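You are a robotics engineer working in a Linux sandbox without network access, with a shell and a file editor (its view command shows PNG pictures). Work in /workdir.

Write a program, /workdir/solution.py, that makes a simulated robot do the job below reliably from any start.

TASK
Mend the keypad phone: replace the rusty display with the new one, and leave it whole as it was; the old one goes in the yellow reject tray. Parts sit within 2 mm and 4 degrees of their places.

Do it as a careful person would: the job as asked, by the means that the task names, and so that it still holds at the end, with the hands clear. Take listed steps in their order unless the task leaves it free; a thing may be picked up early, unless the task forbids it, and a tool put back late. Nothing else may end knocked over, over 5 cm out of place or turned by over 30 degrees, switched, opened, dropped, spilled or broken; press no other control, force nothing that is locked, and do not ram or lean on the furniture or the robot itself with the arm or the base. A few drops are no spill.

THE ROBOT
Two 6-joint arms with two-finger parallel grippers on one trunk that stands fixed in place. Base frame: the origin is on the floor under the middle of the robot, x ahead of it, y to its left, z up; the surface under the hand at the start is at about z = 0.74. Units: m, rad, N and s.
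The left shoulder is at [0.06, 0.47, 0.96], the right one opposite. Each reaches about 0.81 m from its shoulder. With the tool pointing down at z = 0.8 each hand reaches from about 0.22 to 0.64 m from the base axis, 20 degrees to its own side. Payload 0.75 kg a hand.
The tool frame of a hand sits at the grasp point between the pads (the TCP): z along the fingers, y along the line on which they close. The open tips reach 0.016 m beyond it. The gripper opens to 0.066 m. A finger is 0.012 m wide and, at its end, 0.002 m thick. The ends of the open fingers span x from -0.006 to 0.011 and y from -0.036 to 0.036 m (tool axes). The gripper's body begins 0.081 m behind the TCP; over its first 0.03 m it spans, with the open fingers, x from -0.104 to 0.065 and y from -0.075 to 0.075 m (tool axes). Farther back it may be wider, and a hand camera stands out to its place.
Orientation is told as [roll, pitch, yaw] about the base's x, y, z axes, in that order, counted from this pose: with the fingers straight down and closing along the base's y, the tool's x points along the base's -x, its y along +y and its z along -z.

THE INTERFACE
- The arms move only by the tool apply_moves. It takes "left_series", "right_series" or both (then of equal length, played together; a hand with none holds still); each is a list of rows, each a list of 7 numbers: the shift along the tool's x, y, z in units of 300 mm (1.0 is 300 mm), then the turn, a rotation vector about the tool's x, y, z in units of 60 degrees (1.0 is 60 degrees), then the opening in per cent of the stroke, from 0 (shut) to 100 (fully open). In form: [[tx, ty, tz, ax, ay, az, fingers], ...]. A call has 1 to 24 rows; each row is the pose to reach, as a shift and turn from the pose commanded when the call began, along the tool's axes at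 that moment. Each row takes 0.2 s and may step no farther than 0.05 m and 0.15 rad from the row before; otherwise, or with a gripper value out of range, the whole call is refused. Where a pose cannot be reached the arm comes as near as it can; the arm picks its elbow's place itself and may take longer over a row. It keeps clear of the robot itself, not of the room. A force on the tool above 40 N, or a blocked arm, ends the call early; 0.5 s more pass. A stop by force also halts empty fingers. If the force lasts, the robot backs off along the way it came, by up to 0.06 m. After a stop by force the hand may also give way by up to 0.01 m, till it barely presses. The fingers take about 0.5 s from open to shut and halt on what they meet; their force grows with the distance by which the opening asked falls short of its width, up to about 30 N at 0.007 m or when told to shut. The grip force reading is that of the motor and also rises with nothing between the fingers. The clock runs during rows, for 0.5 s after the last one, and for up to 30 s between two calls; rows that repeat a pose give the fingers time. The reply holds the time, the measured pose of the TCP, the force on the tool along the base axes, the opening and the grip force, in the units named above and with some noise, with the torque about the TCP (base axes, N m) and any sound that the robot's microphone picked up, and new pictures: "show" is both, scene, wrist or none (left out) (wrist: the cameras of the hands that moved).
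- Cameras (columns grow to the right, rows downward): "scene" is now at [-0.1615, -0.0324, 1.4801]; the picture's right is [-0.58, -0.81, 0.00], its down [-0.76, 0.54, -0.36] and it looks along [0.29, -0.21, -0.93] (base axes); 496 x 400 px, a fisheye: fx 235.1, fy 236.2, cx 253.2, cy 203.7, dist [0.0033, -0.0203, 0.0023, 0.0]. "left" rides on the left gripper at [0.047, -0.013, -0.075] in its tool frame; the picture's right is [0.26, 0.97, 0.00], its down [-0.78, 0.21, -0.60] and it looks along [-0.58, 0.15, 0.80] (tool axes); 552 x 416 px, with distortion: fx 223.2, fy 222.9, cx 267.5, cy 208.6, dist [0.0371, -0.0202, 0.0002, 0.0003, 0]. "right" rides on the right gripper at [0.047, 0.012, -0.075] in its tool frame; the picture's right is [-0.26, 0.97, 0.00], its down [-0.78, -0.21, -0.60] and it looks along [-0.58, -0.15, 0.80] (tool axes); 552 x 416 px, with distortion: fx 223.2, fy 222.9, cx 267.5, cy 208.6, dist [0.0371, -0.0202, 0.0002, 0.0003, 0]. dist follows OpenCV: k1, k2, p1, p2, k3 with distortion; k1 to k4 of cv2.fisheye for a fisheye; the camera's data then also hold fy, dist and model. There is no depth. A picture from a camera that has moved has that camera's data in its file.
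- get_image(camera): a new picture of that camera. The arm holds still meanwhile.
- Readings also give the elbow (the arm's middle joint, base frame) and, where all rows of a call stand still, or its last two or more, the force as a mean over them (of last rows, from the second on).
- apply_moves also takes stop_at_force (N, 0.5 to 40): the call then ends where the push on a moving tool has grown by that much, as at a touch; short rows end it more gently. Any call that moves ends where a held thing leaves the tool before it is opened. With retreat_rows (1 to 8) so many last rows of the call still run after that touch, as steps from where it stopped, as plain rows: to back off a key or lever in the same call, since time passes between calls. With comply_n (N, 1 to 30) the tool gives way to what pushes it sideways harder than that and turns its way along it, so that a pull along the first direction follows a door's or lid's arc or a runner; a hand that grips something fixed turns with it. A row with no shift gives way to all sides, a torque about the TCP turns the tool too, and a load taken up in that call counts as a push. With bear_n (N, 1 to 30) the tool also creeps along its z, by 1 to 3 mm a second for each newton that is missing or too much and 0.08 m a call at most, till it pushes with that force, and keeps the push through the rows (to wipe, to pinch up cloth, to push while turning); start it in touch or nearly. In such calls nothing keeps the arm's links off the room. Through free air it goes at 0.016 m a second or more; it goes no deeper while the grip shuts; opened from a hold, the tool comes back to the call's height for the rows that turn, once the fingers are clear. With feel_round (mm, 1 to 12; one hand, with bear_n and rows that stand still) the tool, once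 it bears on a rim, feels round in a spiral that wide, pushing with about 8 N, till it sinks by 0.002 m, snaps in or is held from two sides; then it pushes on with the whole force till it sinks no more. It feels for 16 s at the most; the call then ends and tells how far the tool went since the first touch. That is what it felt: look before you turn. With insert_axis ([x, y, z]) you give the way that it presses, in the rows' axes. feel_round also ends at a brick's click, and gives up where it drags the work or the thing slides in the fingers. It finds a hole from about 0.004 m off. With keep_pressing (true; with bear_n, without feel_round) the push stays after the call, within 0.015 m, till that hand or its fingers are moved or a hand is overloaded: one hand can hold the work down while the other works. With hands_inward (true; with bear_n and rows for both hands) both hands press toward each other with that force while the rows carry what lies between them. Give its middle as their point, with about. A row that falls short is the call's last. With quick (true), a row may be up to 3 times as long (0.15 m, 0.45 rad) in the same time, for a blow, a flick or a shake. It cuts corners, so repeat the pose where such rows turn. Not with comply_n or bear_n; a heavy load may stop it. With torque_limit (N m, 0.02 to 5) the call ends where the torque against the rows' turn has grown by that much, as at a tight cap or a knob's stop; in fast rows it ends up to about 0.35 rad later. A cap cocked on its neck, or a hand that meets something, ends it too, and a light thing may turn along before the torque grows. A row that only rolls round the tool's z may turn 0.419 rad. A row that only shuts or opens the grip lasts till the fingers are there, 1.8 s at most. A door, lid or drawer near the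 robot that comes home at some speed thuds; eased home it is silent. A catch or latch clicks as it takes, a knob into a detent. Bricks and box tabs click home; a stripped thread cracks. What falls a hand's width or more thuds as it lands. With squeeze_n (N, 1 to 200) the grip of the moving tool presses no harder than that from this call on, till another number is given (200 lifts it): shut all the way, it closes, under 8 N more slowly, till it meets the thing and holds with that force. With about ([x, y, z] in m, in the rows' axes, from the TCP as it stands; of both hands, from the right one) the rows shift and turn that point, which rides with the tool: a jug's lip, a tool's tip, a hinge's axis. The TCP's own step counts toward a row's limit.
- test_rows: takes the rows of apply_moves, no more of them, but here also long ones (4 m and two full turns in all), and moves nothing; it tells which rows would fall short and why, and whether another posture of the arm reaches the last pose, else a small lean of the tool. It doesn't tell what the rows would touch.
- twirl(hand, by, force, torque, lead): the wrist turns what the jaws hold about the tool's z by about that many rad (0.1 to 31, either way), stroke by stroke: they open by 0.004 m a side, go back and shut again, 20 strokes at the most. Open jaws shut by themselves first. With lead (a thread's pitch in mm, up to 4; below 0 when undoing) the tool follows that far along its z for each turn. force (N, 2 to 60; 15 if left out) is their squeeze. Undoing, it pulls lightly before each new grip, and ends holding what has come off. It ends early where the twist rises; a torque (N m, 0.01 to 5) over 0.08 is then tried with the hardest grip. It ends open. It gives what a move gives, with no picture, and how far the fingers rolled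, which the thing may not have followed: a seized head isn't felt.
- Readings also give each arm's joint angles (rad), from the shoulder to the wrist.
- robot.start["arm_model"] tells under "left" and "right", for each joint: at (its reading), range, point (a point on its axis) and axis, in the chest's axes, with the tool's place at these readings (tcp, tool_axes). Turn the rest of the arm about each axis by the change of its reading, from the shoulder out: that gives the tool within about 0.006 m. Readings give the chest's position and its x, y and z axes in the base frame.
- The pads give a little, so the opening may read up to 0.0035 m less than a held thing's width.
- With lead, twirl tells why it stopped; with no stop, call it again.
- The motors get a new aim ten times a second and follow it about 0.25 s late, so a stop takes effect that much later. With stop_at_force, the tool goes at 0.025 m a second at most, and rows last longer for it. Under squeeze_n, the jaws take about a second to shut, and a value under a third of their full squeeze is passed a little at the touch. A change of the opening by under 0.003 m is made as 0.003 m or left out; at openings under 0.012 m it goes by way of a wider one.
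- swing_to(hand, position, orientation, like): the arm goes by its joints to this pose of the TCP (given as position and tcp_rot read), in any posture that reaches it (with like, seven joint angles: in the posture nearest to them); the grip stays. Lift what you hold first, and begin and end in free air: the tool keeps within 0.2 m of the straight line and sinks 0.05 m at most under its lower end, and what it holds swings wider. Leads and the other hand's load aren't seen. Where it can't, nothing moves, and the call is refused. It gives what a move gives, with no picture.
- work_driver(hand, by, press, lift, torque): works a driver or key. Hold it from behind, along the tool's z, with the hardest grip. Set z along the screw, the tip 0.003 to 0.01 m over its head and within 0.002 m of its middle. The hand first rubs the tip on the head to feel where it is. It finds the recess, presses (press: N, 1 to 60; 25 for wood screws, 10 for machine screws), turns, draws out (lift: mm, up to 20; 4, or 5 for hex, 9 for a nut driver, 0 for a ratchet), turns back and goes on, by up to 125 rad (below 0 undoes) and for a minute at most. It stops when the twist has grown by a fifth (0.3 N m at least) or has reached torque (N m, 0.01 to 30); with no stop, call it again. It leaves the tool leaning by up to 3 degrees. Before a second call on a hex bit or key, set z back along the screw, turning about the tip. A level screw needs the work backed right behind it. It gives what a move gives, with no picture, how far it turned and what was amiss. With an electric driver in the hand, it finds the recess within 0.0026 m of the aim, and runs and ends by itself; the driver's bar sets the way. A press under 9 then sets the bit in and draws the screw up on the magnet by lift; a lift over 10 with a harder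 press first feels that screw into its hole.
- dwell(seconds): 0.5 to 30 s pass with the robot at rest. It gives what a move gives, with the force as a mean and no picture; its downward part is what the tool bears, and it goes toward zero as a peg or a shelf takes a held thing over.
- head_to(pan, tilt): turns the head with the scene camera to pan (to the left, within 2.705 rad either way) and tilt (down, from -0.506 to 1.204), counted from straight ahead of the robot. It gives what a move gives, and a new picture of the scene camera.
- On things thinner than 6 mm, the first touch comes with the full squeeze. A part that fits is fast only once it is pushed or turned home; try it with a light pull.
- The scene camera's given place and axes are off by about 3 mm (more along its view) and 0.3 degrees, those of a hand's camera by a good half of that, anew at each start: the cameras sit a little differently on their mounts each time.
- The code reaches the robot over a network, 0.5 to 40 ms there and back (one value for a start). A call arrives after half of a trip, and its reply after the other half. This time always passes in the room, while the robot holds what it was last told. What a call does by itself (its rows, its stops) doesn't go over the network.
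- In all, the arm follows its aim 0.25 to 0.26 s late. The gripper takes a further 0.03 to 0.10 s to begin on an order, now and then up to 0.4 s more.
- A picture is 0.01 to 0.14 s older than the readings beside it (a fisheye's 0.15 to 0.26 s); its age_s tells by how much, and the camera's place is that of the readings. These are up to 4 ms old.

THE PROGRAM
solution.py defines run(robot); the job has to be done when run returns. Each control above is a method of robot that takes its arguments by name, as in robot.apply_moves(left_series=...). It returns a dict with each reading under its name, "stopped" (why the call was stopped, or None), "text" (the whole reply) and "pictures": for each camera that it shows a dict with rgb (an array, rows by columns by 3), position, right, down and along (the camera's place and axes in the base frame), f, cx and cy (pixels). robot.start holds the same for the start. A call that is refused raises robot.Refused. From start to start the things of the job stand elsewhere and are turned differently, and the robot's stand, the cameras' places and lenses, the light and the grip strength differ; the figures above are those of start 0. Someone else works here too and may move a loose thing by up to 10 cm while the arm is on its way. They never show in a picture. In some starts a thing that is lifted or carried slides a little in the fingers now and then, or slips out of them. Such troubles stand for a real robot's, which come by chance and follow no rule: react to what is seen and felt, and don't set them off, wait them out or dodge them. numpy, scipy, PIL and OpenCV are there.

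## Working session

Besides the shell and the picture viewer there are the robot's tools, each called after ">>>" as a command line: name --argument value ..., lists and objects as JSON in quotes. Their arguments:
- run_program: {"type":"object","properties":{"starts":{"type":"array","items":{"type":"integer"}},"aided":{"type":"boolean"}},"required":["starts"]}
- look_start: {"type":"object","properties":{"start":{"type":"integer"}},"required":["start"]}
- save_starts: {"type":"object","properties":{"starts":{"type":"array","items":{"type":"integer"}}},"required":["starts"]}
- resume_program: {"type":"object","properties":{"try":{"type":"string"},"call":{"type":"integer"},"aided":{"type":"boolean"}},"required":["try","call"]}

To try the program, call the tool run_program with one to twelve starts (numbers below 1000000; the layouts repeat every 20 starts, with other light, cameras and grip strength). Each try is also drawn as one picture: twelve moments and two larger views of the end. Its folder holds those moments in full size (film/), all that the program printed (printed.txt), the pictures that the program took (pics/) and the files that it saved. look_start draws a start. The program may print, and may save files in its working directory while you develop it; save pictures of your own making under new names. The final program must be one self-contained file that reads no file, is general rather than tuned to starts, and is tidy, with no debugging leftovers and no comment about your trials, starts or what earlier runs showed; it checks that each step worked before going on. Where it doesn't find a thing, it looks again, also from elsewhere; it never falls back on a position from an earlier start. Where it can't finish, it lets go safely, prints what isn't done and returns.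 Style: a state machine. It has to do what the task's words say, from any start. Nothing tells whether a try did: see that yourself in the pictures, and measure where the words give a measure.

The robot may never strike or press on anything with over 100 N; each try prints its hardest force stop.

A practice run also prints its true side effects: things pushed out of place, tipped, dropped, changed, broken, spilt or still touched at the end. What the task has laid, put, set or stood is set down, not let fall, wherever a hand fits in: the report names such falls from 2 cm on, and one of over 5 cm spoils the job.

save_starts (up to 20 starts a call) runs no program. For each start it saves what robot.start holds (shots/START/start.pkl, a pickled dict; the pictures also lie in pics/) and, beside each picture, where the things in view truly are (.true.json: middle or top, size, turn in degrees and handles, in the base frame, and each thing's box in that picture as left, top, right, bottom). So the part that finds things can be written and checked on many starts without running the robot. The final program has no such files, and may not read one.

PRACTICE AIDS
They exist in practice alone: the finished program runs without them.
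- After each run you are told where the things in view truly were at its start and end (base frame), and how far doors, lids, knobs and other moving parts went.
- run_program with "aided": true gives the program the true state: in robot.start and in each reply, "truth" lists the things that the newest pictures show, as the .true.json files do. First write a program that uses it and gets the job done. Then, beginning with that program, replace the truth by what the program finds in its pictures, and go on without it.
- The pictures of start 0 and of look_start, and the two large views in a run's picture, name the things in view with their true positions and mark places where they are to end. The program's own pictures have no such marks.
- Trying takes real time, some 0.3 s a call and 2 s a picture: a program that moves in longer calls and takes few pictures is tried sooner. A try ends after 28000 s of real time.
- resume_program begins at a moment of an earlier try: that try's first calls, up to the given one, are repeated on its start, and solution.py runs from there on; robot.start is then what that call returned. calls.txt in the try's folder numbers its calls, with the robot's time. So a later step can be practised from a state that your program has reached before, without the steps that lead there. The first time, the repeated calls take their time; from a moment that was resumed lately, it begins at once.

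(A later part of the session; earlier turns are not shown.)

```bash
cd /workdir; cat src/e_things.py src/f_mender.py
```

```text
# ---------------------------------------------------------------- things

KEPT, FOUND, SURE = 0.6, 0.7, 0.8   # scores for following a thing, finding it, and trusting it
LEVEL = np.eye(4)
# By how much a thing may have moved between two pictures.
SMALL_JUMPS = [LEVEL, *(frame(**{axis: sign * size}) for sign in (-1, 1)
                        for axis, size in (("x", 4), ("y", 3), ("yaw", 0.07)))]
WIDE_JUMPS = [frame(x, y) for x, y in product((-8, 0, 8), repeat=2) if x or y]
TIPPINGS = [frame(pitch=sign * angle) for sign in (-1, 1) for angle in (0.12, 0.23, 0.34)]
PUSH_POINTS = (0, -0.5, 0.5, -0.85, 0.85)       # along a side, from its middle


class Thing:
    """Something whose pose is followed from picture to picture."""

    swing = np.pi / 2           # how far it may be turned from a guess and still look different
    doubt = spread(4, 0.05)     # of a pose that a sweep suggests
    leaps = WIDE_JUMPS          # tried where small jumps do not find it

    def __init__(self, name, body):
        self.name, self.body = name, body
        self.extent = extent = norm(body.edges[:, :2], axis=1).max()
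        self.cell = extent / 25
        self.stance = frame(-min(0.45 * extent, 25), 0, min(20 + extent, 100))   # to look from
        self.pose = self.cov = None
        self.sighting = None    # its pose in the frame of the camera that last saw it
        self.score = 0.0
        self.handled = False    # until then it lies level and upright

    @property
    def lost(self):
        return self.score < KEPT

    @property
    def plain(self):
        """Whether it was seen so well that no other attitude has to be tried."""
        return self.score > SURE

    def rank(self, view, fits):
        """The fits that may be the thing, the one that explains most edges first."""
        return sorted(fits, key=lambda fit: fit.count * (0.6 - fit.score))

    def take(self, view, fits):
        """Takes the best of these fits if it is good enough."""
        for fit in self.rank(view, [fit for fit in fits if fit.count >= 25 and fit.score >= KEPT]):
            self.body, self.pose, self.cov, self.score = fit[:4]
            self.sighting = inv(view.pose) @ fit.pose
            return True
        self.score = 0.0
        return False

    def attitudes(self, guess):
        """How it may lie near a guess: groups of (body, floor, tilt), the likeliest first."""
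        return [[(self.body, flat(guess, TABLE), LEVEL)]]

    def hints(self, view, group, radius, cell, count):
        """The likeliest bodies and poses for a group of attitudes, best first."""
        hits = [hit for attitude in group
                for hit in view.sweep(*attitude, radius, cell, self.swing, count)]
        return [hit[1:] for hit in sorted(hits, key=lambda hit: -hit[0])]

    def search(self, view, guess, blockers, radius=60, attitudes=None):
        """Finds the thing anywhere round a guess."""
        fits = [view.fit(self.body, guess, self.doubt, blockers, 10)]
        for group in attitudes or self.attitudes(guess):
            fits += [view.fit(body, pose, self.doubt, blockers, 10)
                     for body, pose in self.hints(view, group, radius, self.cell, 2)[:16]]
            good = [fit for fit in fits if fit.score > FOUND and fit.count > 45 and fit.firm > 0.45]
            if self.take(view, good) and self.plain:
                break
        return not self.lost

    def track(self, view, blockers):
        """Finds the thing close to where it should be; one that is out of sight stays put."""
        if len(view.visible(self.body, self.pose, blockers)) < 30:
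            return True
        moved = offset(self.sighting, inv(view.pose) @ self.pose)
        way = min(norm(moved[:3]) + 200 * norm(moved[3:]), 100)
        cov = self.cov + spread(0.15 + 0.03 * way, 0.002 + 0.0002 * way)
        fits = [view.fit(self.body, self.pose, cov, blockers, 3 + 0.07 * way)]
        for jumps, enough in ((SMALL_JUMPS, SURE), (self.leaps, FOUND)):
            if max(fit.score for fit in fits) < enough:
                others = [view.fit(self.body, self.pose @ jump, cov + spread(2, 0.04), blockers)
                          for jump in jumps]
                fits += [fit for fit in others if fit.score > fits[0].score + 0.08]
        return self.take(view, fits)


class Part(Thing):
    """A part of the phone.

    faces: its shapes upright and overturned; size: length, width and height; seat: its x and
    z in the jig's frame; hold: x and z of the fingertips in its own frame; play: how much
    wider the fingers come over it; guide: how far over its seat it meets its first guide;
    slot: its x and y on the rails; snaps: whether it has to be pressed home.
    """

    swing = np.pi
    doubt = spread(4, 0.2, 0.05)
    leaps = WIDE_JUMPS + TIPPINGS

    def __init__(self, name, faces, size, seat, hold, play, guide=4, slot=None, snaps=False):
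        super().__init__(name, faces[0])
        self.faces, self.size, self.hold, self.play = faces, np.array(size), hold, play
        self.guide, self.snaps = guide, snaps
        self.sunk = min(0.7 * guide, 4)                 # lower than this, its guides hold it
        self.leeway = self.sunk if snaps else 1.6       # how far off its seat it may seem to be
        self.clear = TABLE + seat[1] + guide + 17       # the height at which it is carried
        self.seat, self.slot = frame(seat[0], 0, seat[1]), slot and frame(*slot, 15)
        self.corners = np.array(list(product((-0.5, 0.5), (-0.5, 0.5), (0,)))) * size
        self.short = size[0] + play < STROKE            # the fingers can span its length

    @property
    def overturned(self):
        return self.body is self.faces[1]

    @property
    def plain(self):
        return self.score > 0.9 and not self.overturned

    def take(self, view, fits):
        """An overturned part looks the same both ways round; it keeps the heading that it had."""
        before = LEVEL if self.lost or not self.overturned else self.pose
        if super().take(view, fits) and self.overturned and self.pose[:3, 0] @ before[:3, 0] < 0:
            self.pose = self.pose @ frame(yaw=np.pi)
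            self.sighting = self.sighting @ frame(yaw=np.pi)
            self.cov = self.cov * np.outer(*[(-1, -1, 1, -1, -1, 1)] * 2)
        return not self.lost

    def roll_over(self):
        """Makes its other face the one that is followed."""
        self.body = self.faces[not self.overturned]
        self.pose = self.pose @ frame(z=self.size[2], roll=np.pi)

    def attitudes(self, guess):
        faces = self.faces if self.handled else self.faces[:1]
        angles = np.outer((-1, 1), (0.45, 0.85, 1.25, 1.55)).ravel()
        tilts = [frame(roll=angle) for angle in angles]
        tilts += [frame(pitch=angle) for angle in (angles if self.short else (-0.22, 0.22))]
        level = [(z, LEVEL) for z in (0, 15, self.seat[2, 3])]
        leaning = [(3 + apply(tilt, self.corners)[:, 2].max(), tilt) for tilt in tilts]
        return [[(body, flat(guess, TABLE + z), tilt) for z, tilt in group for body in faces]
                for group in (level, leaning)[:len(faces)]]

    def edges_to_push(self):
        """Level directions to push it in, each with points at the top of the side to push on."""
        axes = self.pose[:3, :3].T * self.size[:, None] / 2
        middle = apply(self.pose, (0, 0, self.size[2] / 2))
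        upright = np.abs(self.pose[2, :3]).argmax()
        top = axes[upright] * np.sign(axes[upright, 2])
        for (along, across), sign in product(permutations({0, 1, 2} - {upright}), (-1, 1)):
            way = sign * axes[along] * (1, 1, 0)
            points = middle + top - sign * axes[along] + np.outer(PUSH_POINTS, axes[across])
            if upright == 2:
                points[:, 2] += 0.4 - relief(self.body.solids, self.pose, points)
            yield way / norm(way), points

    def misfit(self, seat):
        """How far its corners are off this seat at most, sideways and upward."""
        shifts = apply(inv(seat) @ self.pose, self.corners) - self.corners
        return np.abs(shifts[:, :2]).max(), shifts[:, 2].max()

    def grasp(self, lean, x=None, z=None, roll=0.0, yaw=0.0):
        """The hand's pose in the part's frame, its wrist leaning back by so much."""
        x, z = self.hold if x is None else (x, z)
        middle = frame(yaw=yaw) @ frame(x, 0, self.size[2] / 2, roll)
        z += TIP * abs(np.sin(lean)) - self.span(middle) / 2 * abs(np.tan(roll))
        return middle @ frame(z=z - self.size[2] / 2, pitch=-lean)

    def span(self, grasp):
        """Its width between the fingers."""
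        return np.abs(grasp[:3, 1]) @ self.size

    def bite(self, grasp):
        """How far the fingertips reach past the top edges of its sides."""
        across = np.r_[np.abs(grasp[:2, 1]).round(), 0]
        along = (1, 1, 0) - across
        edges = grasp[:3, 3] * along + np.outer((-1, 1), across * (self.size / 2 - 0.6))
        pads = edges + np.outer((-3, 0, 3), along)[:, None]
        edges[:, 2] = 0.4 - np.minimum(relief(self.body.solids, LEVEL, pads).min(axis=0), 0)
        return apply(inv(grasp), edges)[:, 2].min() + TIP * abs(grasp[2, 0])

    def well_held(self, grasp):
        """Whether the fingers reach far enough down to hold it, yet let it sink into its seat."""
        lowest = apply(grasp, hand_points(self.span(grasp)))[:, 2].min()
        return self.bite(grasp) > 1 and lowest > self.hold[1] - 2.2

    def makeshifts(self, pose):
        """Grasps all round it, each with room beside it for another hand."""
        places = (-9, 9) if self.short else range(-48, 49, 6)
        for yaw in np.arange(0, 4, 1 if self.short else 2) * np.pi / 2:
            tilt = np.arcsin((pose @ frame(yaw=yaw))[2, 1])
            rolls = {np.clip(-share * tilt, -0.4, 0.4).round(1) for share in (0, 0.5, 1)}
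            for lean, x, roll in product((0, -0.25, 0.25, -0.5, 0.5), places, rolls):
                yield self.grasp(lean, x, max(self.size[2] - 10, -1.5), roll, yaw)


class Display(Part):
    """One of the two displays, which are told apart by the rust."""

    def __init__(self, name, rusty):
        super().__init__(name, (DISPLAY, DISPLAY_OVER), (46, 38, 4), (21, 29), (0, 1.5), 7, 2.2)
        self.rusty = rusty

    def marks(self, view, pose):
        """Whether the face in this pose shows the orange lead, and whether it shows rust."""
        grid = np.stack(np.meshgrid(np.arange(-20, 21), np.arange(-14, 15), [4]), axis=-1)[:, :, 0]
        red, green, blue = np.moveaxis(view.sample(view.project(apply(pose, grid))), -1, 0)
        tint = (red - green) / (red + green + blue + 30)
        return np.mean(red > 1.6 * blue + 25) > 0.04, np.std(tint[:, 18:39]) > 0.02

    def rank(self, view, fits):
        """Leaves out the fits of the wrong face, and those on the other display's back."""
        kept, others = [], []
        for fit in super().rank(view, fits):
            lead, rust = self.marks(view, fit.pose)
            if lead != (fit.body is DISPLAY):
                continue
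            if lead and rust != self.rusty:
                others.append(fit.pose)
            elif all(norm((fit.pose - pose)[:3, 3]) > 20 for pose in others):
                kept.append(fit)
        return kept


# ---------------------------------------------------------------- the job

TRAVEL = TABLE + 85             # the empty fingers clear everything at this height
LEANS = sorted(np.arange(-0.3, 0.46, 0.05), key=lambda lean: abs(lean - 0.01))
EASY_LEAN = 0.22                # a part is rather handed on than gripped with more lean
MEETING = frame(350, 0, 930)    # where one hand takes a part from the other
WORK = frame(400, -100, TABLE)  # the middle of the work area, till the jig is found
MAP, MAP_SIZE, MAP_CELL = frame(350, 0, TABLE), 60, 4
PUSH_LENGTHS = (8, *range(20, 161, 20))
RUN_UP = 12                     # a push begins so far from the part
TRIES = 20                      # grasps and troubles that one move may take
SLOT_TRIES = 6                  # after so many a part is left on the table instead of the rails

# A way to get at a part: the hand's pose in the part's frame, and its shift if it is to push.
Remedy = namedtuple("Remedy", "state cost hand shift", defaults=[None])


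class Mender:
    """The state machine. Each state is a method that returns the next state."""

    def __init__(self, robot):
        self.robot, self.sounds = robot, []
        self.arms = [Arm(robot, side, self.sounds) for side in ("right", "left")]
        self.jig, self.rails, self.tray = (
            Thing("jig", JIG), Thing("rails", RAILS), Thing("reject tray", TRAY))
        self.stack = [
            Part("cover", (COVER, COVER_OVER), (116, 50, 15.5), seat=(0, 29.7), hold=(-18, 5),
                 play=11, guide=12, slot=(0, -81), snaps=True),
            Part("battery", (BATTERY, BATTERY_OVER), (53, 34, 5), seat=(-16.05, 37.7),
                 hold=(0, 1.8), play=8, slot=(0, -21)),
            Part("chassis", (CHASSIS, CHASSIS_OVER), (112, 46, 5), seat=(0, 32.7),
                 hold=(-12, 1.5), play=9, guide=5, slot=(0, 35), snaps=True),
            Part("board", (BOARD, BOARD_OVER), (108, 42, 3), seat=(0, 33), hold=(-1, -1.8),
                 play=6, guide=4.5, slot=(0, 95))]
        old, new = Display("rusty display", True), Display("new display", False)
        self.parts = [*self.stack, old, new]
        self.moves = [*((part, self.rails) for part in self.stack), (old, self.tray),
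                      *((part, self.jig) for part in [new, *self.stack[::-1]])]
        self.inside = {*self.stack, old}
        self.arm = None         # the arm that is out over the table
        self.span = STROKE      # how wide the part is between its fingers
        self.grip = None        # the held part's pose in the hand
        self.origin = None      # the pose in which the held part lay
        self.goal = None        # the pose in which the held part is to end
        self.ground = None      # what it is to lie in or on; None for the table
        self.bare = None        # map of the free table, as the head's camera last showed it
        self.tries = 0          # spent on the present move
        self.remedy = None      # chosen for a part that lies badly
        self.sprung = False     # a catch of the phone was heard to give
        self.failures = []      # poses of the hand that were tried since a part last came up

    @property
    def part(self):
        return self.moves[0][0]

    @property
    def place(self):
        return self.moves[0][1]

    def run(self):
        state = self.survey
        while state:
            try:
                state = state()
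            except (Trouble, self.robot.Refused) as trouble:
                print(f"{self.part.name} to {self.place.name}: {trouble}")
                self.tries += 1
                state = self.recover if self.tries <= TRIES + 2 else self.finish

    # -- states

    def survey(self):
        """Finds the phone."""
< truncated lines 301-659 >
...t, start in self.push_starts(spot - RUN_UP * way, shift)]
        return found

    def slides(self, shift):
        """Whether nothing stands in the part's way, were it shifted so."""
        part, across = self.part, np.linspace(-0.45, 0.45, 7)
        under = apply(part.pose, np.array(list(product(across, across, (0,)))) * part.size)
        snug = min(self.gaps(under, part.pose).min(), 0)
        return self.gaps(swept(under, shift), frame(*shift) @ part.pose).min() > snug - 1.5

    def outlook(self, way, length):
        """The cost of gripping the part after a push; one that stands on edge is to topple."""
        part = self.part
        facing = way @ part.pose[:3, 2]
        if slope(part.pose) > 1.1 and abs(facing) > 0.7:
            return 3 + abs(length - 40) / 10 + 3 * ((facing > 0) != part.overturned)
        grasps = self.free_grasps(frame(*length * way) @ part.pose)
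        return min([14] + [cost for cost, _ in grasps])

    def push_starts(self, spot, shift):
        """Costs and poses under a spot from which the shut fingers are free to shift so."""
        fingertips = hand_points(0)
        for roll, lean in product((0, -0.3, 0.3), (0, 0.25, 0.45, -0.3)):
            for depth in (7, 5, 3.5, 2.5, 1.5, 0.7):
                start = frame(*(spot + (0, 0, TIP * abs(np.sin(lean)) - depth)), roll, -lean)
                gaps = self.gaps(swept(apply(start, fingertips), shift), self.part.pose)
                if gaps.min() > 0 and all(map(self.arm.reaches, (start, frame(*shift) @ start))):
                    grounded = frame(z=-2.5 if gaps[0].min() < 2 else 0) @ start
                    yield 2 / depth + 2 * slope(start), grounded
                    break

    # -- looking

    def overview(self):
        """The head camera's view, with the arms out of the way."""
        if self.arm:
            self.park(self.arm)
        picture = self.robot.get_image(camera="scene")["pictures"]["scene"]
        view = View(picture, camera_pose(picture))
        rgb = cv2.GaussianBlur(np.log(view.laid_on(MAP, MAP_SIZE, MAP_CELL)[0] + 20), (0, 0), 1)
        self.bare = norm(np.gradient(rgb, axis=(0, 1)), axis=(0, 3)) < 0.04
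        return view

    def guesses(self, thing):
        """Where to look, and how well the thing has to show there.

        First where it last was, then round there, then where the head's camera hints, then all
        over the work area.
        """
        if thing.pose is not None:
            last = thing.pose
            yield last, FOUND
            for aside in ((0, 0, 0), (0, 100, -50), (0, -100, -50), (-60, 0, -50)):
                yield from self.scan(thing, *last[:2, 3], aside)
        view, tried = self.without_others(self.overview(), thing), []
        for _, pose in thing.hints(view, thing.attitudes(WORK)[0], 420, 4, 4):
            if len(tried) < 5 and self.at_work(pose) \
                    and all(norm((pose - other)[:2, 3]) > 40 for other in tried):
                tried.append(pose)
                yield pose, SURE
        x, y = (WORK if self.jig.lost else self.jig.pose)[:2, 3]
        for ahead, aside in product((0, -110), (0, 150, -150, 280, -280)):
            yield from self.scan(thing, x + ahead, y + aside)

    def at_work(self, pose):
        """Whether a pose is in the work area round the jig; other people's things are beyond."""
        x, y = (pose - (WORK if self.jig.lost else self.jig.pose))[:2, 3]
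        return x < 130 and abs(y) < 345

    def scan(self, thing, x, y, aside=(0, 0, 0)):
        """Searches a wide stretch of the table from high up."""
        stances = [frame(*aside) @ frame(x - back, y, TABLE + 150, pitch=-back / 400)
                   for back in (40, 80, 120)]
        for stance, arm in product(stances, self.nearest(stances[0])):
            if arm.reaches(stance):
                view = self.without_others(self.view_from(arm, stance), thing)
                radius = 90 if any(aside) else 140
                if thing.search(view, frame(x, y, TABLE), self.blockers(thing), radius) \
                        and self.at_work(thing.pose):
                    yield thing.pose, SURE
                return

    def nearest(self, pose):
        """The arms, the one that is best placed for this pose first."""
        return sorted(self.arms, key=lambda arm: arm.distance(pose) - 100 * (arm is self.arm))

    def view_from(self, arm, stance):
        self.take_over(arm)
        self.travel(stance)
        if arm.opening < 40:
            arm.set_opening(STROKE)
        return arm.view()

    def without_others(self, view, thing):
        """The view with the parts hidden that are known to lie elsewhere."""
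        for part in self.parts:
            if part is not thing and not part.lost and part not in self.inside:
                view.hide(apply(part.pose, part.body.edges[:, POINT]))
        return view

    def find(self, thing):
        """Looks here and there till a hand's camera shows the thing."""
        last = thing.pose
        for guess, needed in self.guesses(thing):
            for arm in self.nearest(guess):
                if self.inspect(arm, thing, guess) and thing.score > needed:
                    return
        thing.pose, thing.score = last, 0.0
        raise Trouble(f"cannot find the {thing.name}")

    def inspect(self, arm, thing, guess):
        """Looks at a place from above; tells whether the thing is there."""
        for _ in range(3):
            level = flat(guess, guess[2, 3])
            aside = frame(*70 * guess[:2, 2] * (slope(guess) > 1))
            stances = (aside @ level @ frame(yaw=yaw) @ frame(pitch=-lean) @ thing.stance
                       for yaw in (0, np.pi) for lean in LEANS)
            stance = next(filter(arm.reaches, stances), None)
            if stance is None:
                return False
            view = self.view_from(arm, stance)
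            if not thing.search(view, guess, self.blockers(thing)):
                return False
            moved, guess = offset(level, flat(thing.pose, level[2, 3])), thing.pose
            if norm(moved[:2]) < 20 and abs(moved[5]) < 0.3:
                break
        return self.calibrate(arm, thing, view)

    def calibrate(self, arm, thing, view):
        """Trims the arm's readings by a thing just seen; tells whether that is still in sight."""
        seen = thing.pose
        if thing is self.jig:
            thing.pose, arm.levelled = arm.level(thing.pose, TABLE), True
        elif not arm.levelled and not thing.handled and thing.score > SURE:
            thing.pose = arm.level(thing.pose, thing.pose[2, 3])
        if not arm.squared and thing in self.parts and thing.score > SURE:
            start, before = arm.pose, thing.pose
            steps = [frame(x, y * arm.sign) for x, y in ((0, 45), (0, -45), (-32, 32), (32, 32))]
            shown = [len(view.visible(thing.body, inv(step) @ seen)) * arm.reaches(step @ start)
                     for step in steps]
            arm.move(steps[np.minimum(shown, 100).argmax()] @ start)
            if not self.follow(arm.view(), thing, 30):
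                return False
            thing.pose = arm.square((arm.pose - start)[:3, 3], before, thing.pose)
        return True

    def part_solids(self, but=None):
        """The solids and poses of the parts whose places are known."""
        return [(part.body.solids, self.jig.pose @ part.seat if part in self.inside else part.pose)
                for part in self.parts
                if part is not but and (part in self.inside or part.pose is not None)]

    def blockers(self, thing):
        """What may hide the jig, the rails or the tray: the parts, with a margin."""
        if isinstance(thing, Part):
            return []
        return [(solids + (-2, 2, -2, 2, 0, 0), pose) for solids, pose in self.part_solids()]

    def follow(self, view, thing, radius):
        """Finds the thing in this view, where it should be or else within this radius."""
        blockers = self.blockers(thing)
        return thing.track(view, blockers) or thing.search(view, thing.pose, blockers, radius)

    def watch(self, thing):
        """Takes a picture and brings the thing's pose up to date, and that of a held part."""
        view, part = self.arm.view(), self.part
        if self.grip is not None:
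            part.pose = self.arm.pose @ self.grip
            if not part.track(view, []) and thing is self.jig:
                raise Trouble("it has shifted in the fingers")
            self.grip = inv(self.arm.pose) @ part.pose
            if thing is part:
                return
        if not self.follow(view, thing, 30):
            raise Trouble(f"lost sight of the {thing.name}")

    # -- moving

    def park(self, arm):
        if arm is self.arm:
            arm.move(at_height(arm.pose, max(TRAVEL + 30, arm.pose[2, 3])))
            self.arm = None
        arm.swing(frame(300, 400 * arm.sign, 960))

    def take_over(self, arm):
        """Makes this the arm that works; the other one gets out of its way."""
        if self.arm is not arm:
            if self.arm:
                self.park(self.arm)
            self.arm = arm

    def travel(self, goal):
        """Moves the hand to a pose by a way that clears everything."""
        arm = self.arm
        if norm((goal - arm.pose)[:2, 3]) > 40:
            for pose in (arm.pose, goal):
                if pose[2, 3] < TRAVEL - 10:
                    arm.move(at_height(pose, TRAVEL))
        arm.move(goal)

    def seize(self, grasp):
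        """Leads the fingers round the part by sight and shuts them on it."""
        arm, part = self.arm, self.part
        self.span, body, part.handled = part.span(grasp), part.body, True
        self.failures.append(part.pose @ grasp)
        arm.set_opening(self.span + part.play)
        self.travel(part.pose @ frame(*30 * way_in(grasp)) @ grasp)
        for height in (part.size[2] - grasp[2, 3] + self.span / 2 * abs(grasp[2, 1]) + 7, 3.5):
            self.watch(part)
            if part.body is not body or norm(offset(arm.pose, part.pose @ grasp)[3:]) > 0.3:
                raise Trouble("it lies otherwise than it seemed")
            arm.move(part.pose @ frame(*height * way_in(grasp)) @ grasp, pace=5)
        miss = np.full(6, np.inf)
        for leeway in np.linspace(1.2, 3, 12):
            self.watch(part)
            before, miss = miss, offset(part.pose @ grasp, arm.pose)
            if norm(miss[:3] / [1.5, 0.8, 0.5]) < leeway or arm.force[2] > 5:
                break
            stalled = miss[2] > 0.5 and abs(miss[2] - before[2]) < 0.15
            (arm.move if stalled else arm.steer)(part.pose @ grasp)
        reached = grasp @ frame(miss[0], 0, miss[2], pitch=miss[4])
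        if part.bite(reached) < 0.4:
            raise Trouble("the fingers do not get round it")
        arm.set_opening(0)
        if not self.holds():
            raise Trouble("the fingers did not close on it")
        self.grip = inv(reached)
        self.watch(part)
        self.inside.discard(part)
        if self.heard("pop") and self.place is self.jig:
            self.sprung = any(other.snaps for other in self.inside)
        self.sounds.clear()

    def lift(self):
        """Draws the held part up out of whatever holds it, and out from under the phone."""
        arm, start = self.arm, self.arm.pose
        _, y, z = (inv(self.jig.pose) @ start @ self.grip)[:3, 3]
        away = frame(*self.jig.pose[:3, 1] * np.sign(y) * (12 if abs(y) < 70 and z < 22 else 0))
        arm.move(frame(z=5) @ start, pace=2)
        for force in (5, 8, 12, 16, 22):
            if arm.pose[2, 3] > start[2, 3] + 1.5:
                break
            arm.push(force)
        else:
            raise Trouble("it does not come off")
        arm.move(away @ arm.pose, away @ frame(z=self.part.guide + 8) @ start, pace=3)
        self.failures.clear()

    def carry(self, goal):
        """Brings the held part over a goal, low but clear of everything."""
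        for pose in (self.arm.pose @ self.grip, goal):
            self.arm.move(flat(pose, self.part.clear) @ inv(self.grip), pace=15)

    def touch_down(self, pose, depth=14):
        """Lowers the hand to about this pose, till it bears on something."""
        arm = self.arm
        arm.move(frame(z=9) @ pose, pace=6)
        for height in np.arange(7, -depth, -1.5):
            arm.steer(frame(z=height) @ pose)
            if arm.force[2] > 4 or arm.pose[2, 3] > pose[2, 3] + height + 2.5:
                break

    def seat_miss(self):
        """Looks, and tells how far the held part is off its seat."""
        self.watch(self.jig)
        return offset(self.jig.pose @ self.part.seat, self.part.pose)

    def over_seat(self, height):
        return self.jig.pose @ self.part.seat @ frame(z=height) @ inv(self.grip)

    def hover(self, height):
        """Brings the held part square over its seat."""
        for _ in range(6):
            self.arm.move(self.over_seat(height + 6), self.over_seat(height), pace=3.5)
            miss = self.seat_miss() - [0, 0, height, 0, 0, 0]
            if np.all(np.abs(miss) < [1.2, 1.2, 1.5, 0.015, 0.015, 0.005]):
                break

    def glide(self):
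        """Steers the held part down while it is square; tells whether it sank onto its seat."""
        arm, part = self.arm, self.part
        miss = self.seat_miss()
        height = miss[2]
        for _ in range(40):
            square = norm(miss[:2]) < 0.6 or miss[2] < 0.7 * part.sunk
            height = min(height, miss[2] + 0.5) - 1.3 if square else miss[2] - 0.3
            arm.steer(self.over_seat(height))
            miss = self.seat_miss()
            if arm.force[2] > 5 or height < min(miss[2] - 3, 0):
                break
        if miss[2] > part.sunk + 1.5:
            return False
        arm.push(-4)
        self.watch(self.jig)
        aside, above = part.misfit(self.jig.pose @ part.seat)
        return aside < part.leeway and above < part.sunk

    def push_home(self, part, x):
        """Presses on a part in the phone with the shut fingertips; tells whether it snapped in."""
        arm = self.arm
        spots = [frame(x, 0, part.size[2], pitch=-lean) for lean in LEANS]
        spot = next((spot for spot in spots if arm.reaches(part.pose @ spot)), spots[0])
        arm.set_opening(0)
        self.travel(frame(z=20) @ part.pose @ spot)
        self.watch(part)
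        self.touch_down(part.pose @ spot)
        for force in (10, 14, 18, 22, 26):
            if not self.heard("snap"):
                arm.push(-force)
        arm.move(frame(z=20) @ arm.pose, pace=6)
        return self.heard("snap")

    def release(self):
        """Opens the fingers and takes them up and away."""
        arm, part = self.arm, self.part
        if self.grip is not None:
            part.pose, self.grip = arm.pose @ self.grip, None
        arm.set_opening(self.span + part.play)
        arm.move(frame(z=25) @ arm.pose, pace=6)


def run(robot):
    Mender(robot).run()
```

```bash
cd /workdir; sed -n 68,440p src/f_mender.py
```

```text
                print(f"{self.part.name} to {self.place.name}: {trouble}")
                self.tries += 1
                state = self.recover if self.tries <= TRIES + 2 else self.finish

    # -- states

    def survey(self):
        """Finds the phone."""
        for arm in self.arms:
            arm.find_fingers()
            self.park(arm)
        cover = self.stack[0]
        self.find(cover)
        self.jig.pose = cover.pose @ inv(cover.seat)
        self.find(self.jig)
        for part in self.inside:
            part.pose = self.jig.pose @ part.seat
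        return self.look

    def look(self):
        """Sees where the part is, and so what is left to do with it."""
        part, place = self.part, self.place
        if place.lost:
            self.find(place)
        self.find(part)
        if place is self.rails and self.tries > SLOT_TRIES:
            part.slot = None
        if norm((part.pose - self.goals()[0])[:2, 3]) < 60:
            self.watch(place)
        arrived = self.arrived()
        if arrived and (place is not self.jig or not part.snaps or self.heard("snap")):
            return self.advance
        self.tries += 1
        if self.tries > TRIES:
            return self.finish
        if arrived:
            return self.press
        self.origin = flat(part.pose, part.pose[2, 3])
        return self.pick if self.handy() else self.salvage

    def advance(self):
        """Goes on to the next move."""
        part, place = self.moves.pop(0)
        if place is self.jig:
            self.inside.add(part)
        self.tries = 0
        return self.look if self.moves else self.finish

    def pick(self):
        """Takes the part up by its usual grasp."""
        part = self.part
        self.seize(self.plan())
        self.lift()
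        if self.ground is self.jig:
            ready = part.well_held(inv(self.grip)) and not self.sprung
            return self.insert if ready else self.put_aside
        return self.put_aside if self.ground is self.rails and part.slot is None else self.lay

    def salvage(self):
        """Looks round a part that lies badly, and chooses how to get at it."""
        if self.rails.lost:
            self.find(self.rails)
            self.find(self.part)
        part, view = self.part, self.arm.view()
        for thing in (self.jig, self.rails, self.tray, *self.parts):
            if thing is not part and thing not in self.inside and not thing.lost \
                    and norm((thing.pose - part.pose)[:2, 3]) < 60 + thing.extent:
                self.follow(view, thing, 60)
        if self.handy():
            return self.pick
        remedies = [Remedy(self.rescue, *grasp) for grasp in self.free_grasps(part.pose)]
        if min(map(self.cost, remedies), default=np.inf) > 4:
            remedies += [Remedy(self.nudge, *push) for push in self.free_pushes()]
        if not self.wrong_side_up() and slope(part.pose) < 0.3:
            remedies.append(Remedy(self.pick, 12, part.grasp(0)))
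        if not remedies:
            raise Trouble("there is no room to grip or push it")
        self.remedy = min(remedies, key=self.cost)
        return self.remedy.state

    def rescue(self):
        """Takes the part up by a makeshift grasp."""
        self.seize(self.remedy.hand)
        self.lift()
        return self.turn_over if self.wrong_side_up() else self.put_aside

    def nudge(self):
        """Pushes the part with the shut fingers to where there is more room."""
        arm, part, hand, length = self.arm, self.part, self.remedy.hand, norm(self.remedy.shift)
        self.failures.append(part.pose @ hand)
        arm.set_opening(0)
        self.travel(frame(z=45) @ part.pose @ hand)
        part.track(arm.view(), [])
        self.touch_down(part.pose @ hand, 1)
        arm.push(0)
        start, way = frame(z=0.4) @ arm.pose, self.remedy.shift / length
        for done in np.linspace(0, length, int(length / 8) + 2)[1:]:
            arm.move(frame(*done * way) @ start, pace=4)
            start = frame(z=0.8 * (arm.force[2] > 4)) @ start
            if norm((frame(*done * way) @ start - arm.pose)[:2, 3]) > 7:
                break
        arm.move(frame(*-4 * way) @ arm.pose, frame(z=50) @ arm.pose, pace=6)
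        part.pose = frame(*max(done - RUN_UP, 0) * way) @ part.pose
        return self.look

    def turn_over(self):
        """Hands an overturned part to the other hand, which so gets it upright."""
        giver, part, grip = self.arm, self.part, self.grip
        taker = self.arms[giver is self.arms[0]]
        hand = frame(yaw=quarters(heading(grip))) @ inv(grip)
        held = MEETING @ frame(roll=(np.arcsin(hand[1, 2]) - giver.sign * np.pi) / 2)
        giver.move(at_height(giver.pose, MEETING[2, 3]), giver.waiting, held @ hand)
        facing = held @ frame(z=part.size[2], roll=np.pi)
        beside = 0 if abs(hand[0, 3]) > 18 else hand[0, 3] - np.copysign(18, hand[0, 3])
        self.arm, self.grip = taker, None
        part.roll_over()
        try:
            taker.set_opening(STROKE)
            taker.move(taker.waiting, facing @ part.stance)
            floors = [(part.body, facing @ frame(z=z), LEVEL) for z in (-15, 0, 15)]
            if not part.search(taker.view(), facing, [], attitudes=[floors]):
                raise Trouble("the other hand's camera does not show it")
            yaw = quarters(heading(inv(part.pose) @ facing))
            self.seize(part.grasp(0.15, beside, part.hold[1], yaw=yaw))
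        except Trouble:
            self.arm, self.grip = giver, grip
            part.roll_over()
            raise
        finally:
            idle = taker if self.arm is giver else giver
            idle.set_opening(STROKE)
            idle.move(idle.pose @ frame(z=70), idle.waiting)
            self.park(idle)
            self.arm.move(self.arm.waiting)
        return self.put_aside

    def put_aside(self):
        """Chooses where to lay a part that is not held well enough for the phone."""
        part, goals, rails, ways = self.part, self.goals(), self.rails, []
        if self.place is self.tray and not self.tray.lost:
            ways = [(self.tray, goal) for goal in goals]
        elif part.slot is not None and not rails.lost and self.roomy(rails.pose @ part.slot):
            ways = [(rails, rails.pose @ part.slot)]
        spots = self.bare_spots()
        spots = chain((spot for spot in spots if self.transfer(spot, goals)), spots, [self.origin])
        for self.ground, self.goal in chain(ways, ((None, spot) for spot in spots)):
            if self.brings(self.arm, inv(self.grip), self.goal):
                return self.lay
        raise Trouble("there is no free place to lay it")

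    def lay(self):
        """Sets the held part down on the rails, in the tray or on the table."""
        goal, ground = self.goal, self.ground
        self.carry(goal)
        if ground:
            spot = inv(ground.pose) @ goal
            self.watch(ground)
            goal = flat(ground.pose @ spot, goal[2, 3])
        else:
            self.watch(self.part)
        self.touch_down(goal @ inv(self.grip))
        self.release()
        return self.refasten if self.sprung else self.look

    def insert(self):
        """Lowers the held part into its seat, watching it and the jig."""
        self.carry(self.jig.pose @ self.part.seat)
        for _ in range(4):
            self.watch(self.jig)
            if not self.part.well_held(inv(self.grip)):
                return self.put_aside
            self.hover(self.part.guide + 4)
            if self.glide():
                self.release()
                return self.look
            self.lift()
        raise Trouble("it does not sink into its seat")

    def press(self):
        """Pushes the seated part home; if it does not snap in, it is seated anew."""
        return self.look if any(self.push_home(self.part, x) for x in (0, -35, 12)) else self.pick

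    def refasten(self):
        """Pushes home what is in the phone already."""
        self.sprung = False
        top = next(part for part in self.stack if part in self.inside)
        self.find(top)
        self.push_home(top, -top.seat[0, 3])
        self.sounds.clear()
        return self.look

    def recover(self):
        """Gets the hand clear; a part that it still holds is first put down."""
        if self.grip is not None and self.holds():
            self.lift()
            self.arm.swing(self.arm.pose)
            return self.put_aside
        if self.arm:
            self.release()
            self.arm.swing(self.arm.pose)
        if self.tries > TRIES:
            return self.finish
        return self.survey if self.jig.sighting is None else self.look

    def finish(self):
        """Lets go, takes the hands away and tells what is left."""
        try:
            if self.grip is not None:
                height = (self.arm.pose @ self.grip)[2, 3]
                self.touch_down(frame(z=min(self.part.clear - height, 0)) @ self.arm.pose, 65)
                self.release()
            for arm in self.arms:
                self.park(arm)
        except (Trouble, self.robot.Refused) as trouble:
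            print(f"the hands are not clear: {trouble}")
        for part, place in self.moves:
            print(f"not done: {part.name} to {place.name}")

    # -- judging and planning

    def holds(self):
        """Whether the fingers stand as wide as they do on the part."""
        return abs(self.arm.width - self.span + 1.1) < 2.5

    def heard(self, sound):
        """Whether this was the last sound of a catch: "snap" as it takes, "pop" as it gives."""
        return self.sounds[-1:] == [sound]

    def arrived(self):
        """Whether the part was last seen lying properly in its place."""
        part, place = self.part, self.place
        if place is self.tray:
            where = inv(place.pose) @ part.pose
            return np.all(np.abs(where[:3, 3]) < (26, 36, 10)) and slope(where) < 0.2
        if part.overturned:
            return False
        aside, above = part.misfit(self.goals()[0])
        if place is self.rails:
            return aside < 11 and above < 6
        return aside < part.leeway and above < part.leeway + 0.2

    def wrong_side_up(self):
        return self.part.overturned and self.place is not self.tray

    def handy(self):
        """Whether the part lies so that its usual grasp is worth a try."""
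        part = self.part
        return not self.wrong_side_up() and slope(part.pose) < 0.15 \
            and self.dislike(part.grasp(0)) < 3 and self.roomy(part.pose)

    def roomy(self, pose):
        """Whether there is room for the usual grasp, were the part in this pose."""
        part = self.part
        points = apply(part.grasp(0), hand_points(part.size[1] + part.play))
        points[:, 2] = np.maximum(points[:, 2], 1)
        return self.gaps(apply(pose, points), pose).min() > -2.5

    def dislike(self, attempt):
        """What it costs that attempts like this one have failed."""
        misses = [offset(other, self.part.pose @ attempt) for other in self.failures]
        return sum(2 * np.exp(-norm(miss / np.repeat([20, 0.5], 3)) ** 2) for miss in misses)

    def cost(self, remedy):
        return remedy.cost + self.dislike(remedy.hand)

    def gaps(self, points, pose):
        """How far these points are over all that is round the part, were it in this pose."""
        floor = min(apply(pose, self.part.corners)[:, 2].min(), TABLE + 2)
        return np.minimum(points[..., 2] - floor, self.over_others(points))

    def over_others(self, points):
        """How far these points are over the other known things; infinite beside them."""
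        solids = [(thing.body.solids, thing.pose)
                  for thing in (self.jig, self.rails, self.tray) if not thing.lost]
        solids += self.part_solids(but=self.part)
        return np.min([relief(*solid, points) for solid in solids], axis=0)

    def goals(self):
        """The poses in which the part may end."""
        part, place = self.part, self.place
        if place is self.tray:
            return [flat(place.pose, TABLE + 4) @ frame(yaw=yaw)
                    for yaw in sorted(np.arange(-1.6, 1.7, 0.4), key=abs)]
        if place is self.jig:
            return [place.pose @ part.seat]
        return [flat(part.pose, TABLE) if part.slot is None else place.pose @ part.slot]

    def brings(self, arm, grasp, pose):
        """Whether the arm reaches the part with this grasp, in this pose and lifted over it."""
        return all(arm.reaches(flat(pose, z) @ grasp) for z in (pose[2, 3], self.part.clear))

    def transfer(self, source, goals, most=1.0):
        """An arm, a grasp and a goal with which the part gets there in one go, or None."""
        for lean, arm in product([lean for lean in LEANS if abs(lean) < most], self.arms):
            grasp = self.part.grasp(lean)
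            if self.brings(arm, grasp, source):
                for goal in goals:
                    if self.brings(arm, grasp, goal):
                        return arm, grasp, goal
        return None

    def plan(self):
        """Chooses arm, goal and grasp; where no arm reaches both ends, the goal is on the table."""
        part, goals = self.part, self.goals()
        for most in (EASY_LEAN, 1.0):
            self.ground, way = self.place, self.transfer(part.pose, goals, most)
            if way is None:
                self.overview()
                spots = [spot for spot in self.bare_spots() if self.transfer(spot, goals, most)]
                self.ground, way = None, self.transfer(part.pose, spots, most)
            if way:
                break
        else:
            raise Trouble("no arm reaches")
        arm, grasp, self.goal = way
        if arm is not self.arm and not self.inspect(arm, part, part.pose):
            raise Trouble("the other hand's camera does not show it")
        return grasp

    def bare_spots(self):
        """Poses in which the part would lie on free table, the roomiest and straightest first."""
        length, width, _ = self.part.size
        free = self.bare & np.isinf(self.over_others(apply(MAP, lattice(MAP_SIZE, MAP_CELL))))
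        room = MAP_CELL * cv2.distanceTransform(free.astype(np.uint8), cv2.DIST_L2, 5)
        spots = np.array(list(product(range(-100, 120, 12), range(-156, 157, 12),
                                      np.arange(-5, 7) * np.pi / 6)))
        run = (length - width) / 2 * np.c_[np.cos(spots[:, 2]), np.sin(spots[:, 2])]
        cells = np.rint([(spots[:, :2] + end * run) / MAP_CELL for end in (-1, 0, 1)]).astype(int)
        room = room[cells[..., 0] + MAP_SIZE, cells[..., 1] + MAP_SIZE].min(axis=0) - width / 2
        order = np.argsort(6 * np.abs(spots[:, 2]) - np.minimum(room, 35))
        return [MAP @ frame(x, y, yaw=yaw) for x, y, yaw in spots[order[room[order] > 2]][:900]]

    def free_grasps(self, pose):
        """Costs and makeshift grasps with room for the fingers, were the part in this pose."""
        part, found = self.part, []
        for grasp in part.makeshifts(pose):
            hand, span, bite = pose @ grasp, part.span(grasp), part.bite(grasp)
            if slope(hand) > 0.6 or not self.arm.reaches(hand):
                continue
            rises = np.outer(np.arange(0, bite - 0.7, 0.6), way_in(grasp))
            points = apply(grasp, np.r_[hand_points(span), hand_points(span + part.play + 1)])
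            free = rises[self.gaps(apply(pose, points + rises[:, None]), pose).min(axis=1) > 0]
            if len(free):
                shallow = 7 / min(bite - norm(free[0]), 4) ** 2
                tilted = 2 * slope(hand) + 2 * slope(grasp)
                turned = 0.3 * abs(heading(hand)) + 0.15 * abs(heading(grasp))
                cost = shallow + tilted + turned + norm(grasp[:2, 3]) / 30
                found.append((cost, frame(*free[0]) @ grasp))
        return found

    def free_pushes(self):
        """Costs, first poses and shifts of the shut fingers for pushing the part.

        Where it cannot slide, a short push beside its middle may still turn it.
        """
        part, found = self.part, []
        for (way, spots), length in product(part.edges_to_push(), PUSH_LENGTHS):
            end, blocked = frame(*length * way) @ part.pose, not self.slides(length * way)
            beyond = apply(end, part.corners)[:, 0].max() - self.jig.pose[0, 3]
            if end[0, 3] < TABLE_EDGE + 25 or beyond > 118 or (blocked and length > RUN_UP):
                continue
            outlook = self.outlook(way, length) + 1 + way[0] + length / 80 + 3 * blocked
            shift = (RUN_UP + length) * way
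            for aside, spot in zip(PUSH_POINTS, spots):
                if aside or not blocked:
                    found += [(outlook + cost + 2 * abs(aside), inv(part.pose) @ start, shift)
                              for cost, start in self.push_starts(spot - RUN_UP * way, shift)]
        return found

    def slides(self, shift):
        """Whether nothing stands in the part's way, were it shifted so."""
        part, across = self.part, np.linspace(-0.45, 0.45, 7)
        under = apply(part.pose, np.array(list(product(across, across, (0,)))) * part.size)
```

>>> run_program --starts '[0,1,3,7,8,9]' --aided true

```text
start 0: the program ran to its end; ended at 669 s after 656 calls; force stops 0; side effects: none; picture: runs/048_start0/film.png
truly, at the start (base frame, m): new display middle [0.464, 0.107, 0.757], turned -99.0 degrees; front shell middle [0.385, -0.11, 0.771], turned -90.0 degrees; battery cover middle [0.385, -0.11, 0.778], turned -90.0 degrees; rejects top [0.305, 0.08, 0.744], turned -87.0 degrees; yellow reject tray middle [0.305, 0.08, 0.751], turned -87.0 degrees; parts board middle [0.355, -0.31, 0.747], turned -90.0 degrees; parts board middle [0.464, 0.107, 0.747], turned -98.0 degrees; yellow small plug middle [0.431, 0.354, 0.744], turned -90.0 degrees; leaflet middle [0.686, -0.011, 0.873], turned -98.0 degrees; orange keypad phone middle [0.546, 0.328, 0.772], turned -90.0 degrees; yellow lead middle [0.289, 0.375, 0.742]; yellow wide plug middle [0.431, 0.396, 0.744], turned -90.0 degrees
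truly, at the end (base frame, m): new display middle [0.406, -0.11, 0.771], turned -90.0 degrees; front shell middle [0.385, -0.11, 0.771], turned -90.0 degrees; battery cover middle [0.385, -0.11, 0.778], turned -91.0 degrees; rusty display middle [0.304, 0.081, 0.746], turned -42.0 degrees; rejects top [0.304, 0.081, 0.744], turned -87.0 degrees; yellow lead middle [0.289, 0.375, 0.742]; parts board middle [0.355, -0.31, 0.747], turned -90.0 degrees; yellow wide plug middle [0.431, 0.396, 0.744], turned -90.0 degrees; orange keypad phone middle [0.546, 0.328, 0.772], turned -90.0 degrees; purple phone middle [0.567, 0.416, 0.772], turned -90.0 degrees; green phone middle [0.564, 0.504, 0.772], turned -90.0 degrees; yellow reject tray middle [0.304, 0.081, 0.751], turned -87.0 degrees; parts board middle [0.464, 0.107, 0.747], turned -98.0 degrees

start 1: the program ran to its end; ended at 756 s after 735 calls; force stops 0; side effects: none; picture: runs/048_start1/film.png
truly, at the start (base frame, m): new display middle [0.517, 0.182, 0.757], turned -116.0 degrees; front shell middle [0.485, -0.06, 0.771], turned -90.0 degrees; battery cover middle [0.485, -0.06, 0.778], turned -90.0 degrees; rejects top [0.419, 0.047, 0.744], turned -173.0 degrees; yellow reject tray middle [0.419, 0.047, 0.751], turned -173.0 degrees; parts board middle [0.517, 0.182, 0.747], turned -115.0 degrees; parts board middle [0.455, -0.26, 0.747], turned -90.0 degrees; yellow lead middle [0.389, 0.425, 0.742]
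truly, at the end (base frame, m): new display middle [0.506, -0.06, 0.771], turned -90.0 degrees; phone board middle [0.485, -0.06, 0.775], turned -90.0 degrees; front shell middle [0.485, -0.06, 0.771], turned -90.0 degrees; battery cover middle [0.485, -0.06, 0.778], turned -90.0 degrees; rusty display middle [0.411, 0.045, 0.746], turned -173.0 degrees; rejects top [0.419, 0.047, 0.744], turned -173.0 degrees; yellow lead middle [0.389, 0.425, 0.742]; parts board middle [0.456, -0.26, 0.747], turned -90.0 degrees; parts board middle [0.517, 0.182, 0.747], turned -115.0 degrees; orange keypad phone middle [0.646, 0.378, 0.772], turned -90.0 degrees; purple phone middle [0.667, 0.466, 0.772], turned -90.0 degrees; yellow reject tray middle [0.419, 0.047, 0.751], turned -173.0 degrees; green phone middle [0.664, 0.554, 0.772], turned -90.0 degrees

start 3: the program ran to its end; ended at 613 s after 637 calls; force stops 0; side effects: none; picture: runs/048_start3/film.png
truly, at the start (base frame, m): new display middle [0.445, 0.033, 0.757], turned -121.0 degrees; front shell middle [0.385, -0.16, 0.771], turned -90.0 degrees; battery cover middle [0.385, -0.16, 0.778], turned -90.0 degrees; rejects top [0.305, 0.03, 0.744], turned -87.0 degrees; yellow reject tray middle [0.305, 0.03, 0.751], turned -87.0 degrees; parts board middle [0.445, 0.033, 0.747], turned -120.0 degrees; parts board middle [0.355, -0.36, 0.747], turned -90.0 degrees; leaflet middle [0.66, -0.118, 0.873], turned -83.0 degrees; yellow small plug middle [0.431, 0.304, 0.744], turned -90.0 degrees; orange keypad phone middle [0.546, 0.278, 0.772], turned -90.0 degrees; yellow lead middle [0.289, 0.325, 0.742]; yellow wide plug middle [0.431, 0.346, 0.744], turned -90.0 degrees; purple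 phone middle [0.567, 0.366, 0.772], turned -90.0 degrees
truly, at the end (base frame, m): new display middle [0.406, -0.16, 0.771], turned -90.0 degrees; phone board middle [0.385, -0.16, 0.775], turned -90.0 degrees; front shell middle [0.385, -0.16, 0.771], turned -90.0 degrees; battery cover middle [0.385, -0.16, 0.778], turned -90.0 degrees; rusty display middle [0.305, 0.031, 0.746], turned -87.0 degrees; rejects top [0.305, 0.029, 0.744], turned -87.0 degrees; yellow lead middle [0.289, 0.325, 0.742]; parts board middle [0.355, -0.36, 0.747], turned -90.0 degrees; brown pin plug middle [0.435, 0.422, 0.744], turned -90.0 degrees; yellow wide plug middle [0.431, 0.346, 0.744], turned -90.0 degrees; purple phone middle [0.567, 0.366, 0.772], turned -90.0 degrees; green phone middle [0.564, 0.454, 0.772], turned -90.0 degrees; orange keypad phone middle [0.546, 0.278, 0.772], turned -90.0 degrees; yellow reject tray middle [0.305, 0.029, 0.751], turned -87.0 degrees

start 7: the program ran to its end; ended at 2921 s after 1377 calls; force stops 0; side effects: none; picture: runs/048_start7/film.png
truly, at the start (base frame, m): new display middle [0.426, 0.137, 0.757], turned -100.0 degrees; front shell middle [0.435, -0.11, 0.771], turned -90.0 degrees; battery cover middle [0.435, -0.11, 0.778], turned -90.0 degrees; rejects top [0.374, 0.009, 0.744], turned -84.0 degrees; parts board middle [0.426, 0.137, 0.747], turned -99.0 degrees; parts board middle [0.405, -0.31, 0.747], turned -90.0 degrees; yellow reject tray middle [0.374, 0.009, 0.751], turned -84.0 degrees; leaflet middle [0.661, -0.188, 0.873], turned -89.0 degrees; yellow lead middle [0.339, 0.375, 0.742]; yellow wide plug middle [0.481, 0.396, 0.744], turned -90.0 degrees; orange keypad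 phone middle [0.596, 0.328, 0.772], turned -90.0 degrees
truly, at the end (base frame, m): new display middle [0.426, 0.137, 0.757], turned -100.0 degrees; blue battery middle [0.419, -0.11, 0.781], turned -90.0 degrees; front shell middle [0.435, -0.11, 0.771], turned -90.0 degrees; inner chassis middle [0.435, -0.11, 0.777], turned -90.0 degrees; battery cover middle [0.318, -0.52, 0.748], turned -94.0 degrees; rejects top [0.374, 0.009, 0.744], turned -84.0 degrees; yellow lead middle [0.339, 0.375, 0.742]; parts board middle [0.405, -0.31, 0.747], turned -90.0 degrees; orange keypad phone middle [0.596, 0.328, 0.772], turned -90.0 degrees; parts board middle [0.426, 0.137, 0.747], turned -99.0 degrees; purple phone middle [0.617, 0.416, 0.772], turned -90.0 degrees; green phone middle [0.614, 0.504, 0.772], turned -90.0 degrees; leaflet middle [0.661, -0.188, 0.873], turned -89.0 degrees

start 8: the program ran to its end; ended at 773 s after 811 calls; force stops 0; side effects: none; picture: runs/048_start8/film.png
truly, at the start (base frame, m): new display middle [0.524, 0.05, 0.757], turned -76.0 degrees; front shell middle [0.435, -0.06, 0.771], turned -90.0 degrees; battery cover middle [0.435, -0.06, 0.778], turned -90.0 degrees; rejects top [0.355, 0.13, 0.744], turned -87.0 degrees; parts board middle [0.405, -0.26, 0.747], turned -90.0 degrees; yellow reject tray middle [0.355, 0.13, 0.751], turned -87.0 degrees; parts board middle [0.524, 0.05, 0.747], turned -75.0 degrees; yellow lead middle [0.339, 0.425, 0.742]; leaflet middle [0.709, 0.039, 0.873], turned -88.0 degrees; orange keypad phone middle [0.596, 0.378, 0.772], turned -90.0 degrees
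truly, at the end (base frame, m): new display middle [0.456, -0.06, 0.771], turned -90.0 degrees; phone board middle [0.435, -0.06, 0.775], turned -90.0 degrees; front shell middle [0.435, -0.06, 0.771], turned -90.0 degrees; inner chassis middle [0.435, -0.06, 0.777], turned -90.0 degrees; battery cover middle [0.435, -0.06, 0.778], turned -90.0 degrees; rusty display middle [0.356, 0.13, 0.746], turned -87.0 degrees; rejects top [0.355, 0.13, 0.744], turned -87.0 degrees; yellow lead middle [0.339, 0.425, 0.742]; parts board middle [0.405, -0.26, 0.747], turned -90.0 degrees; yellow reject tray middle [0.355, 0.13, 0.751], turned -87.0 degrees; orange keypad phone middle [0.596, 0.378, 0.772], turned -90.0 degrees; purple phone middle [0.617, 0.466, 0.772], turned -90.0 degrees; green phone middle [0.614, 0.554, 0.772], turned -90.0 degrees

start 9: the program ran to its end; ended at 681 s after 683 calls; force stops 0; side effects: none; picture: runs/048_start9/film.png
truly, at the start (base frame, m): new display middle [0.493, 0.017, 0.757], turned -75.0 degrees; front shell middle [0.435, -0.21, 0.771], turned -90.0 degrees; battery cover middle [0.435, -0.21, 0.778], turned -90.0 degrees; rejects top [0.355, -0.02, 0.744], turned -87.0 degrees; yellow reject tray middle [0.355, -0.02, 0.751], turned -87.0 degrees; parts board middle [0.405, -0.41, 0.747], turned -90.0 degrees; parts board middle [0.493, 0.017, 0.747], turned -74.0 degrees; leaflet middle [0.673, -0.197, 0.873], turned -91.0 degrees; yellow lead middle [0.339, 0.275, 0.742]; orange keypad phone middle [0.596, 0.228, 0.772], turned -90.0 degrees; brown pin plug middle [0.485, 0.372, 0.744], turned -90.0 degrees; purple phone middle [0.617, 0.316, 0.772], turned -90.0 degrees
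truly, at the end (base frame, m): new display middle [0.456, -0.21, 0.771], turned -90.0 degrees; front shell middle [0.435, -0.21, 0.771], turned -90.0 degrees; battery cover middle [0.435, -0.21, 0.778], turned -90.0 degrees; rusty display middle [0.356, -0.019, 0.746], turned -87.0 degrees; rejects top [0.355, -0.02, 0.744], turned -87.0 degrees; parts board middle [0.405, -0.41, 0.747], turned -90.0 degrees; yellow lead middle [0.339, 0.275, 0.742]; green phone middle [0.614, 0.404, 0.772], turned -90.0 degrees; purple phone middle [0.617, 0.316, 0.772], turned -90.0 degrees; orange keypad phone middle [0.596, 0.228, 0.772], turned -90.0 degrees; leaflet middle [0.673, -0.197, 0.873], turned -91.0 degrees; yellow reject tray middle [0.355, -0.02, 0.751], turned -87.0 degrees
```

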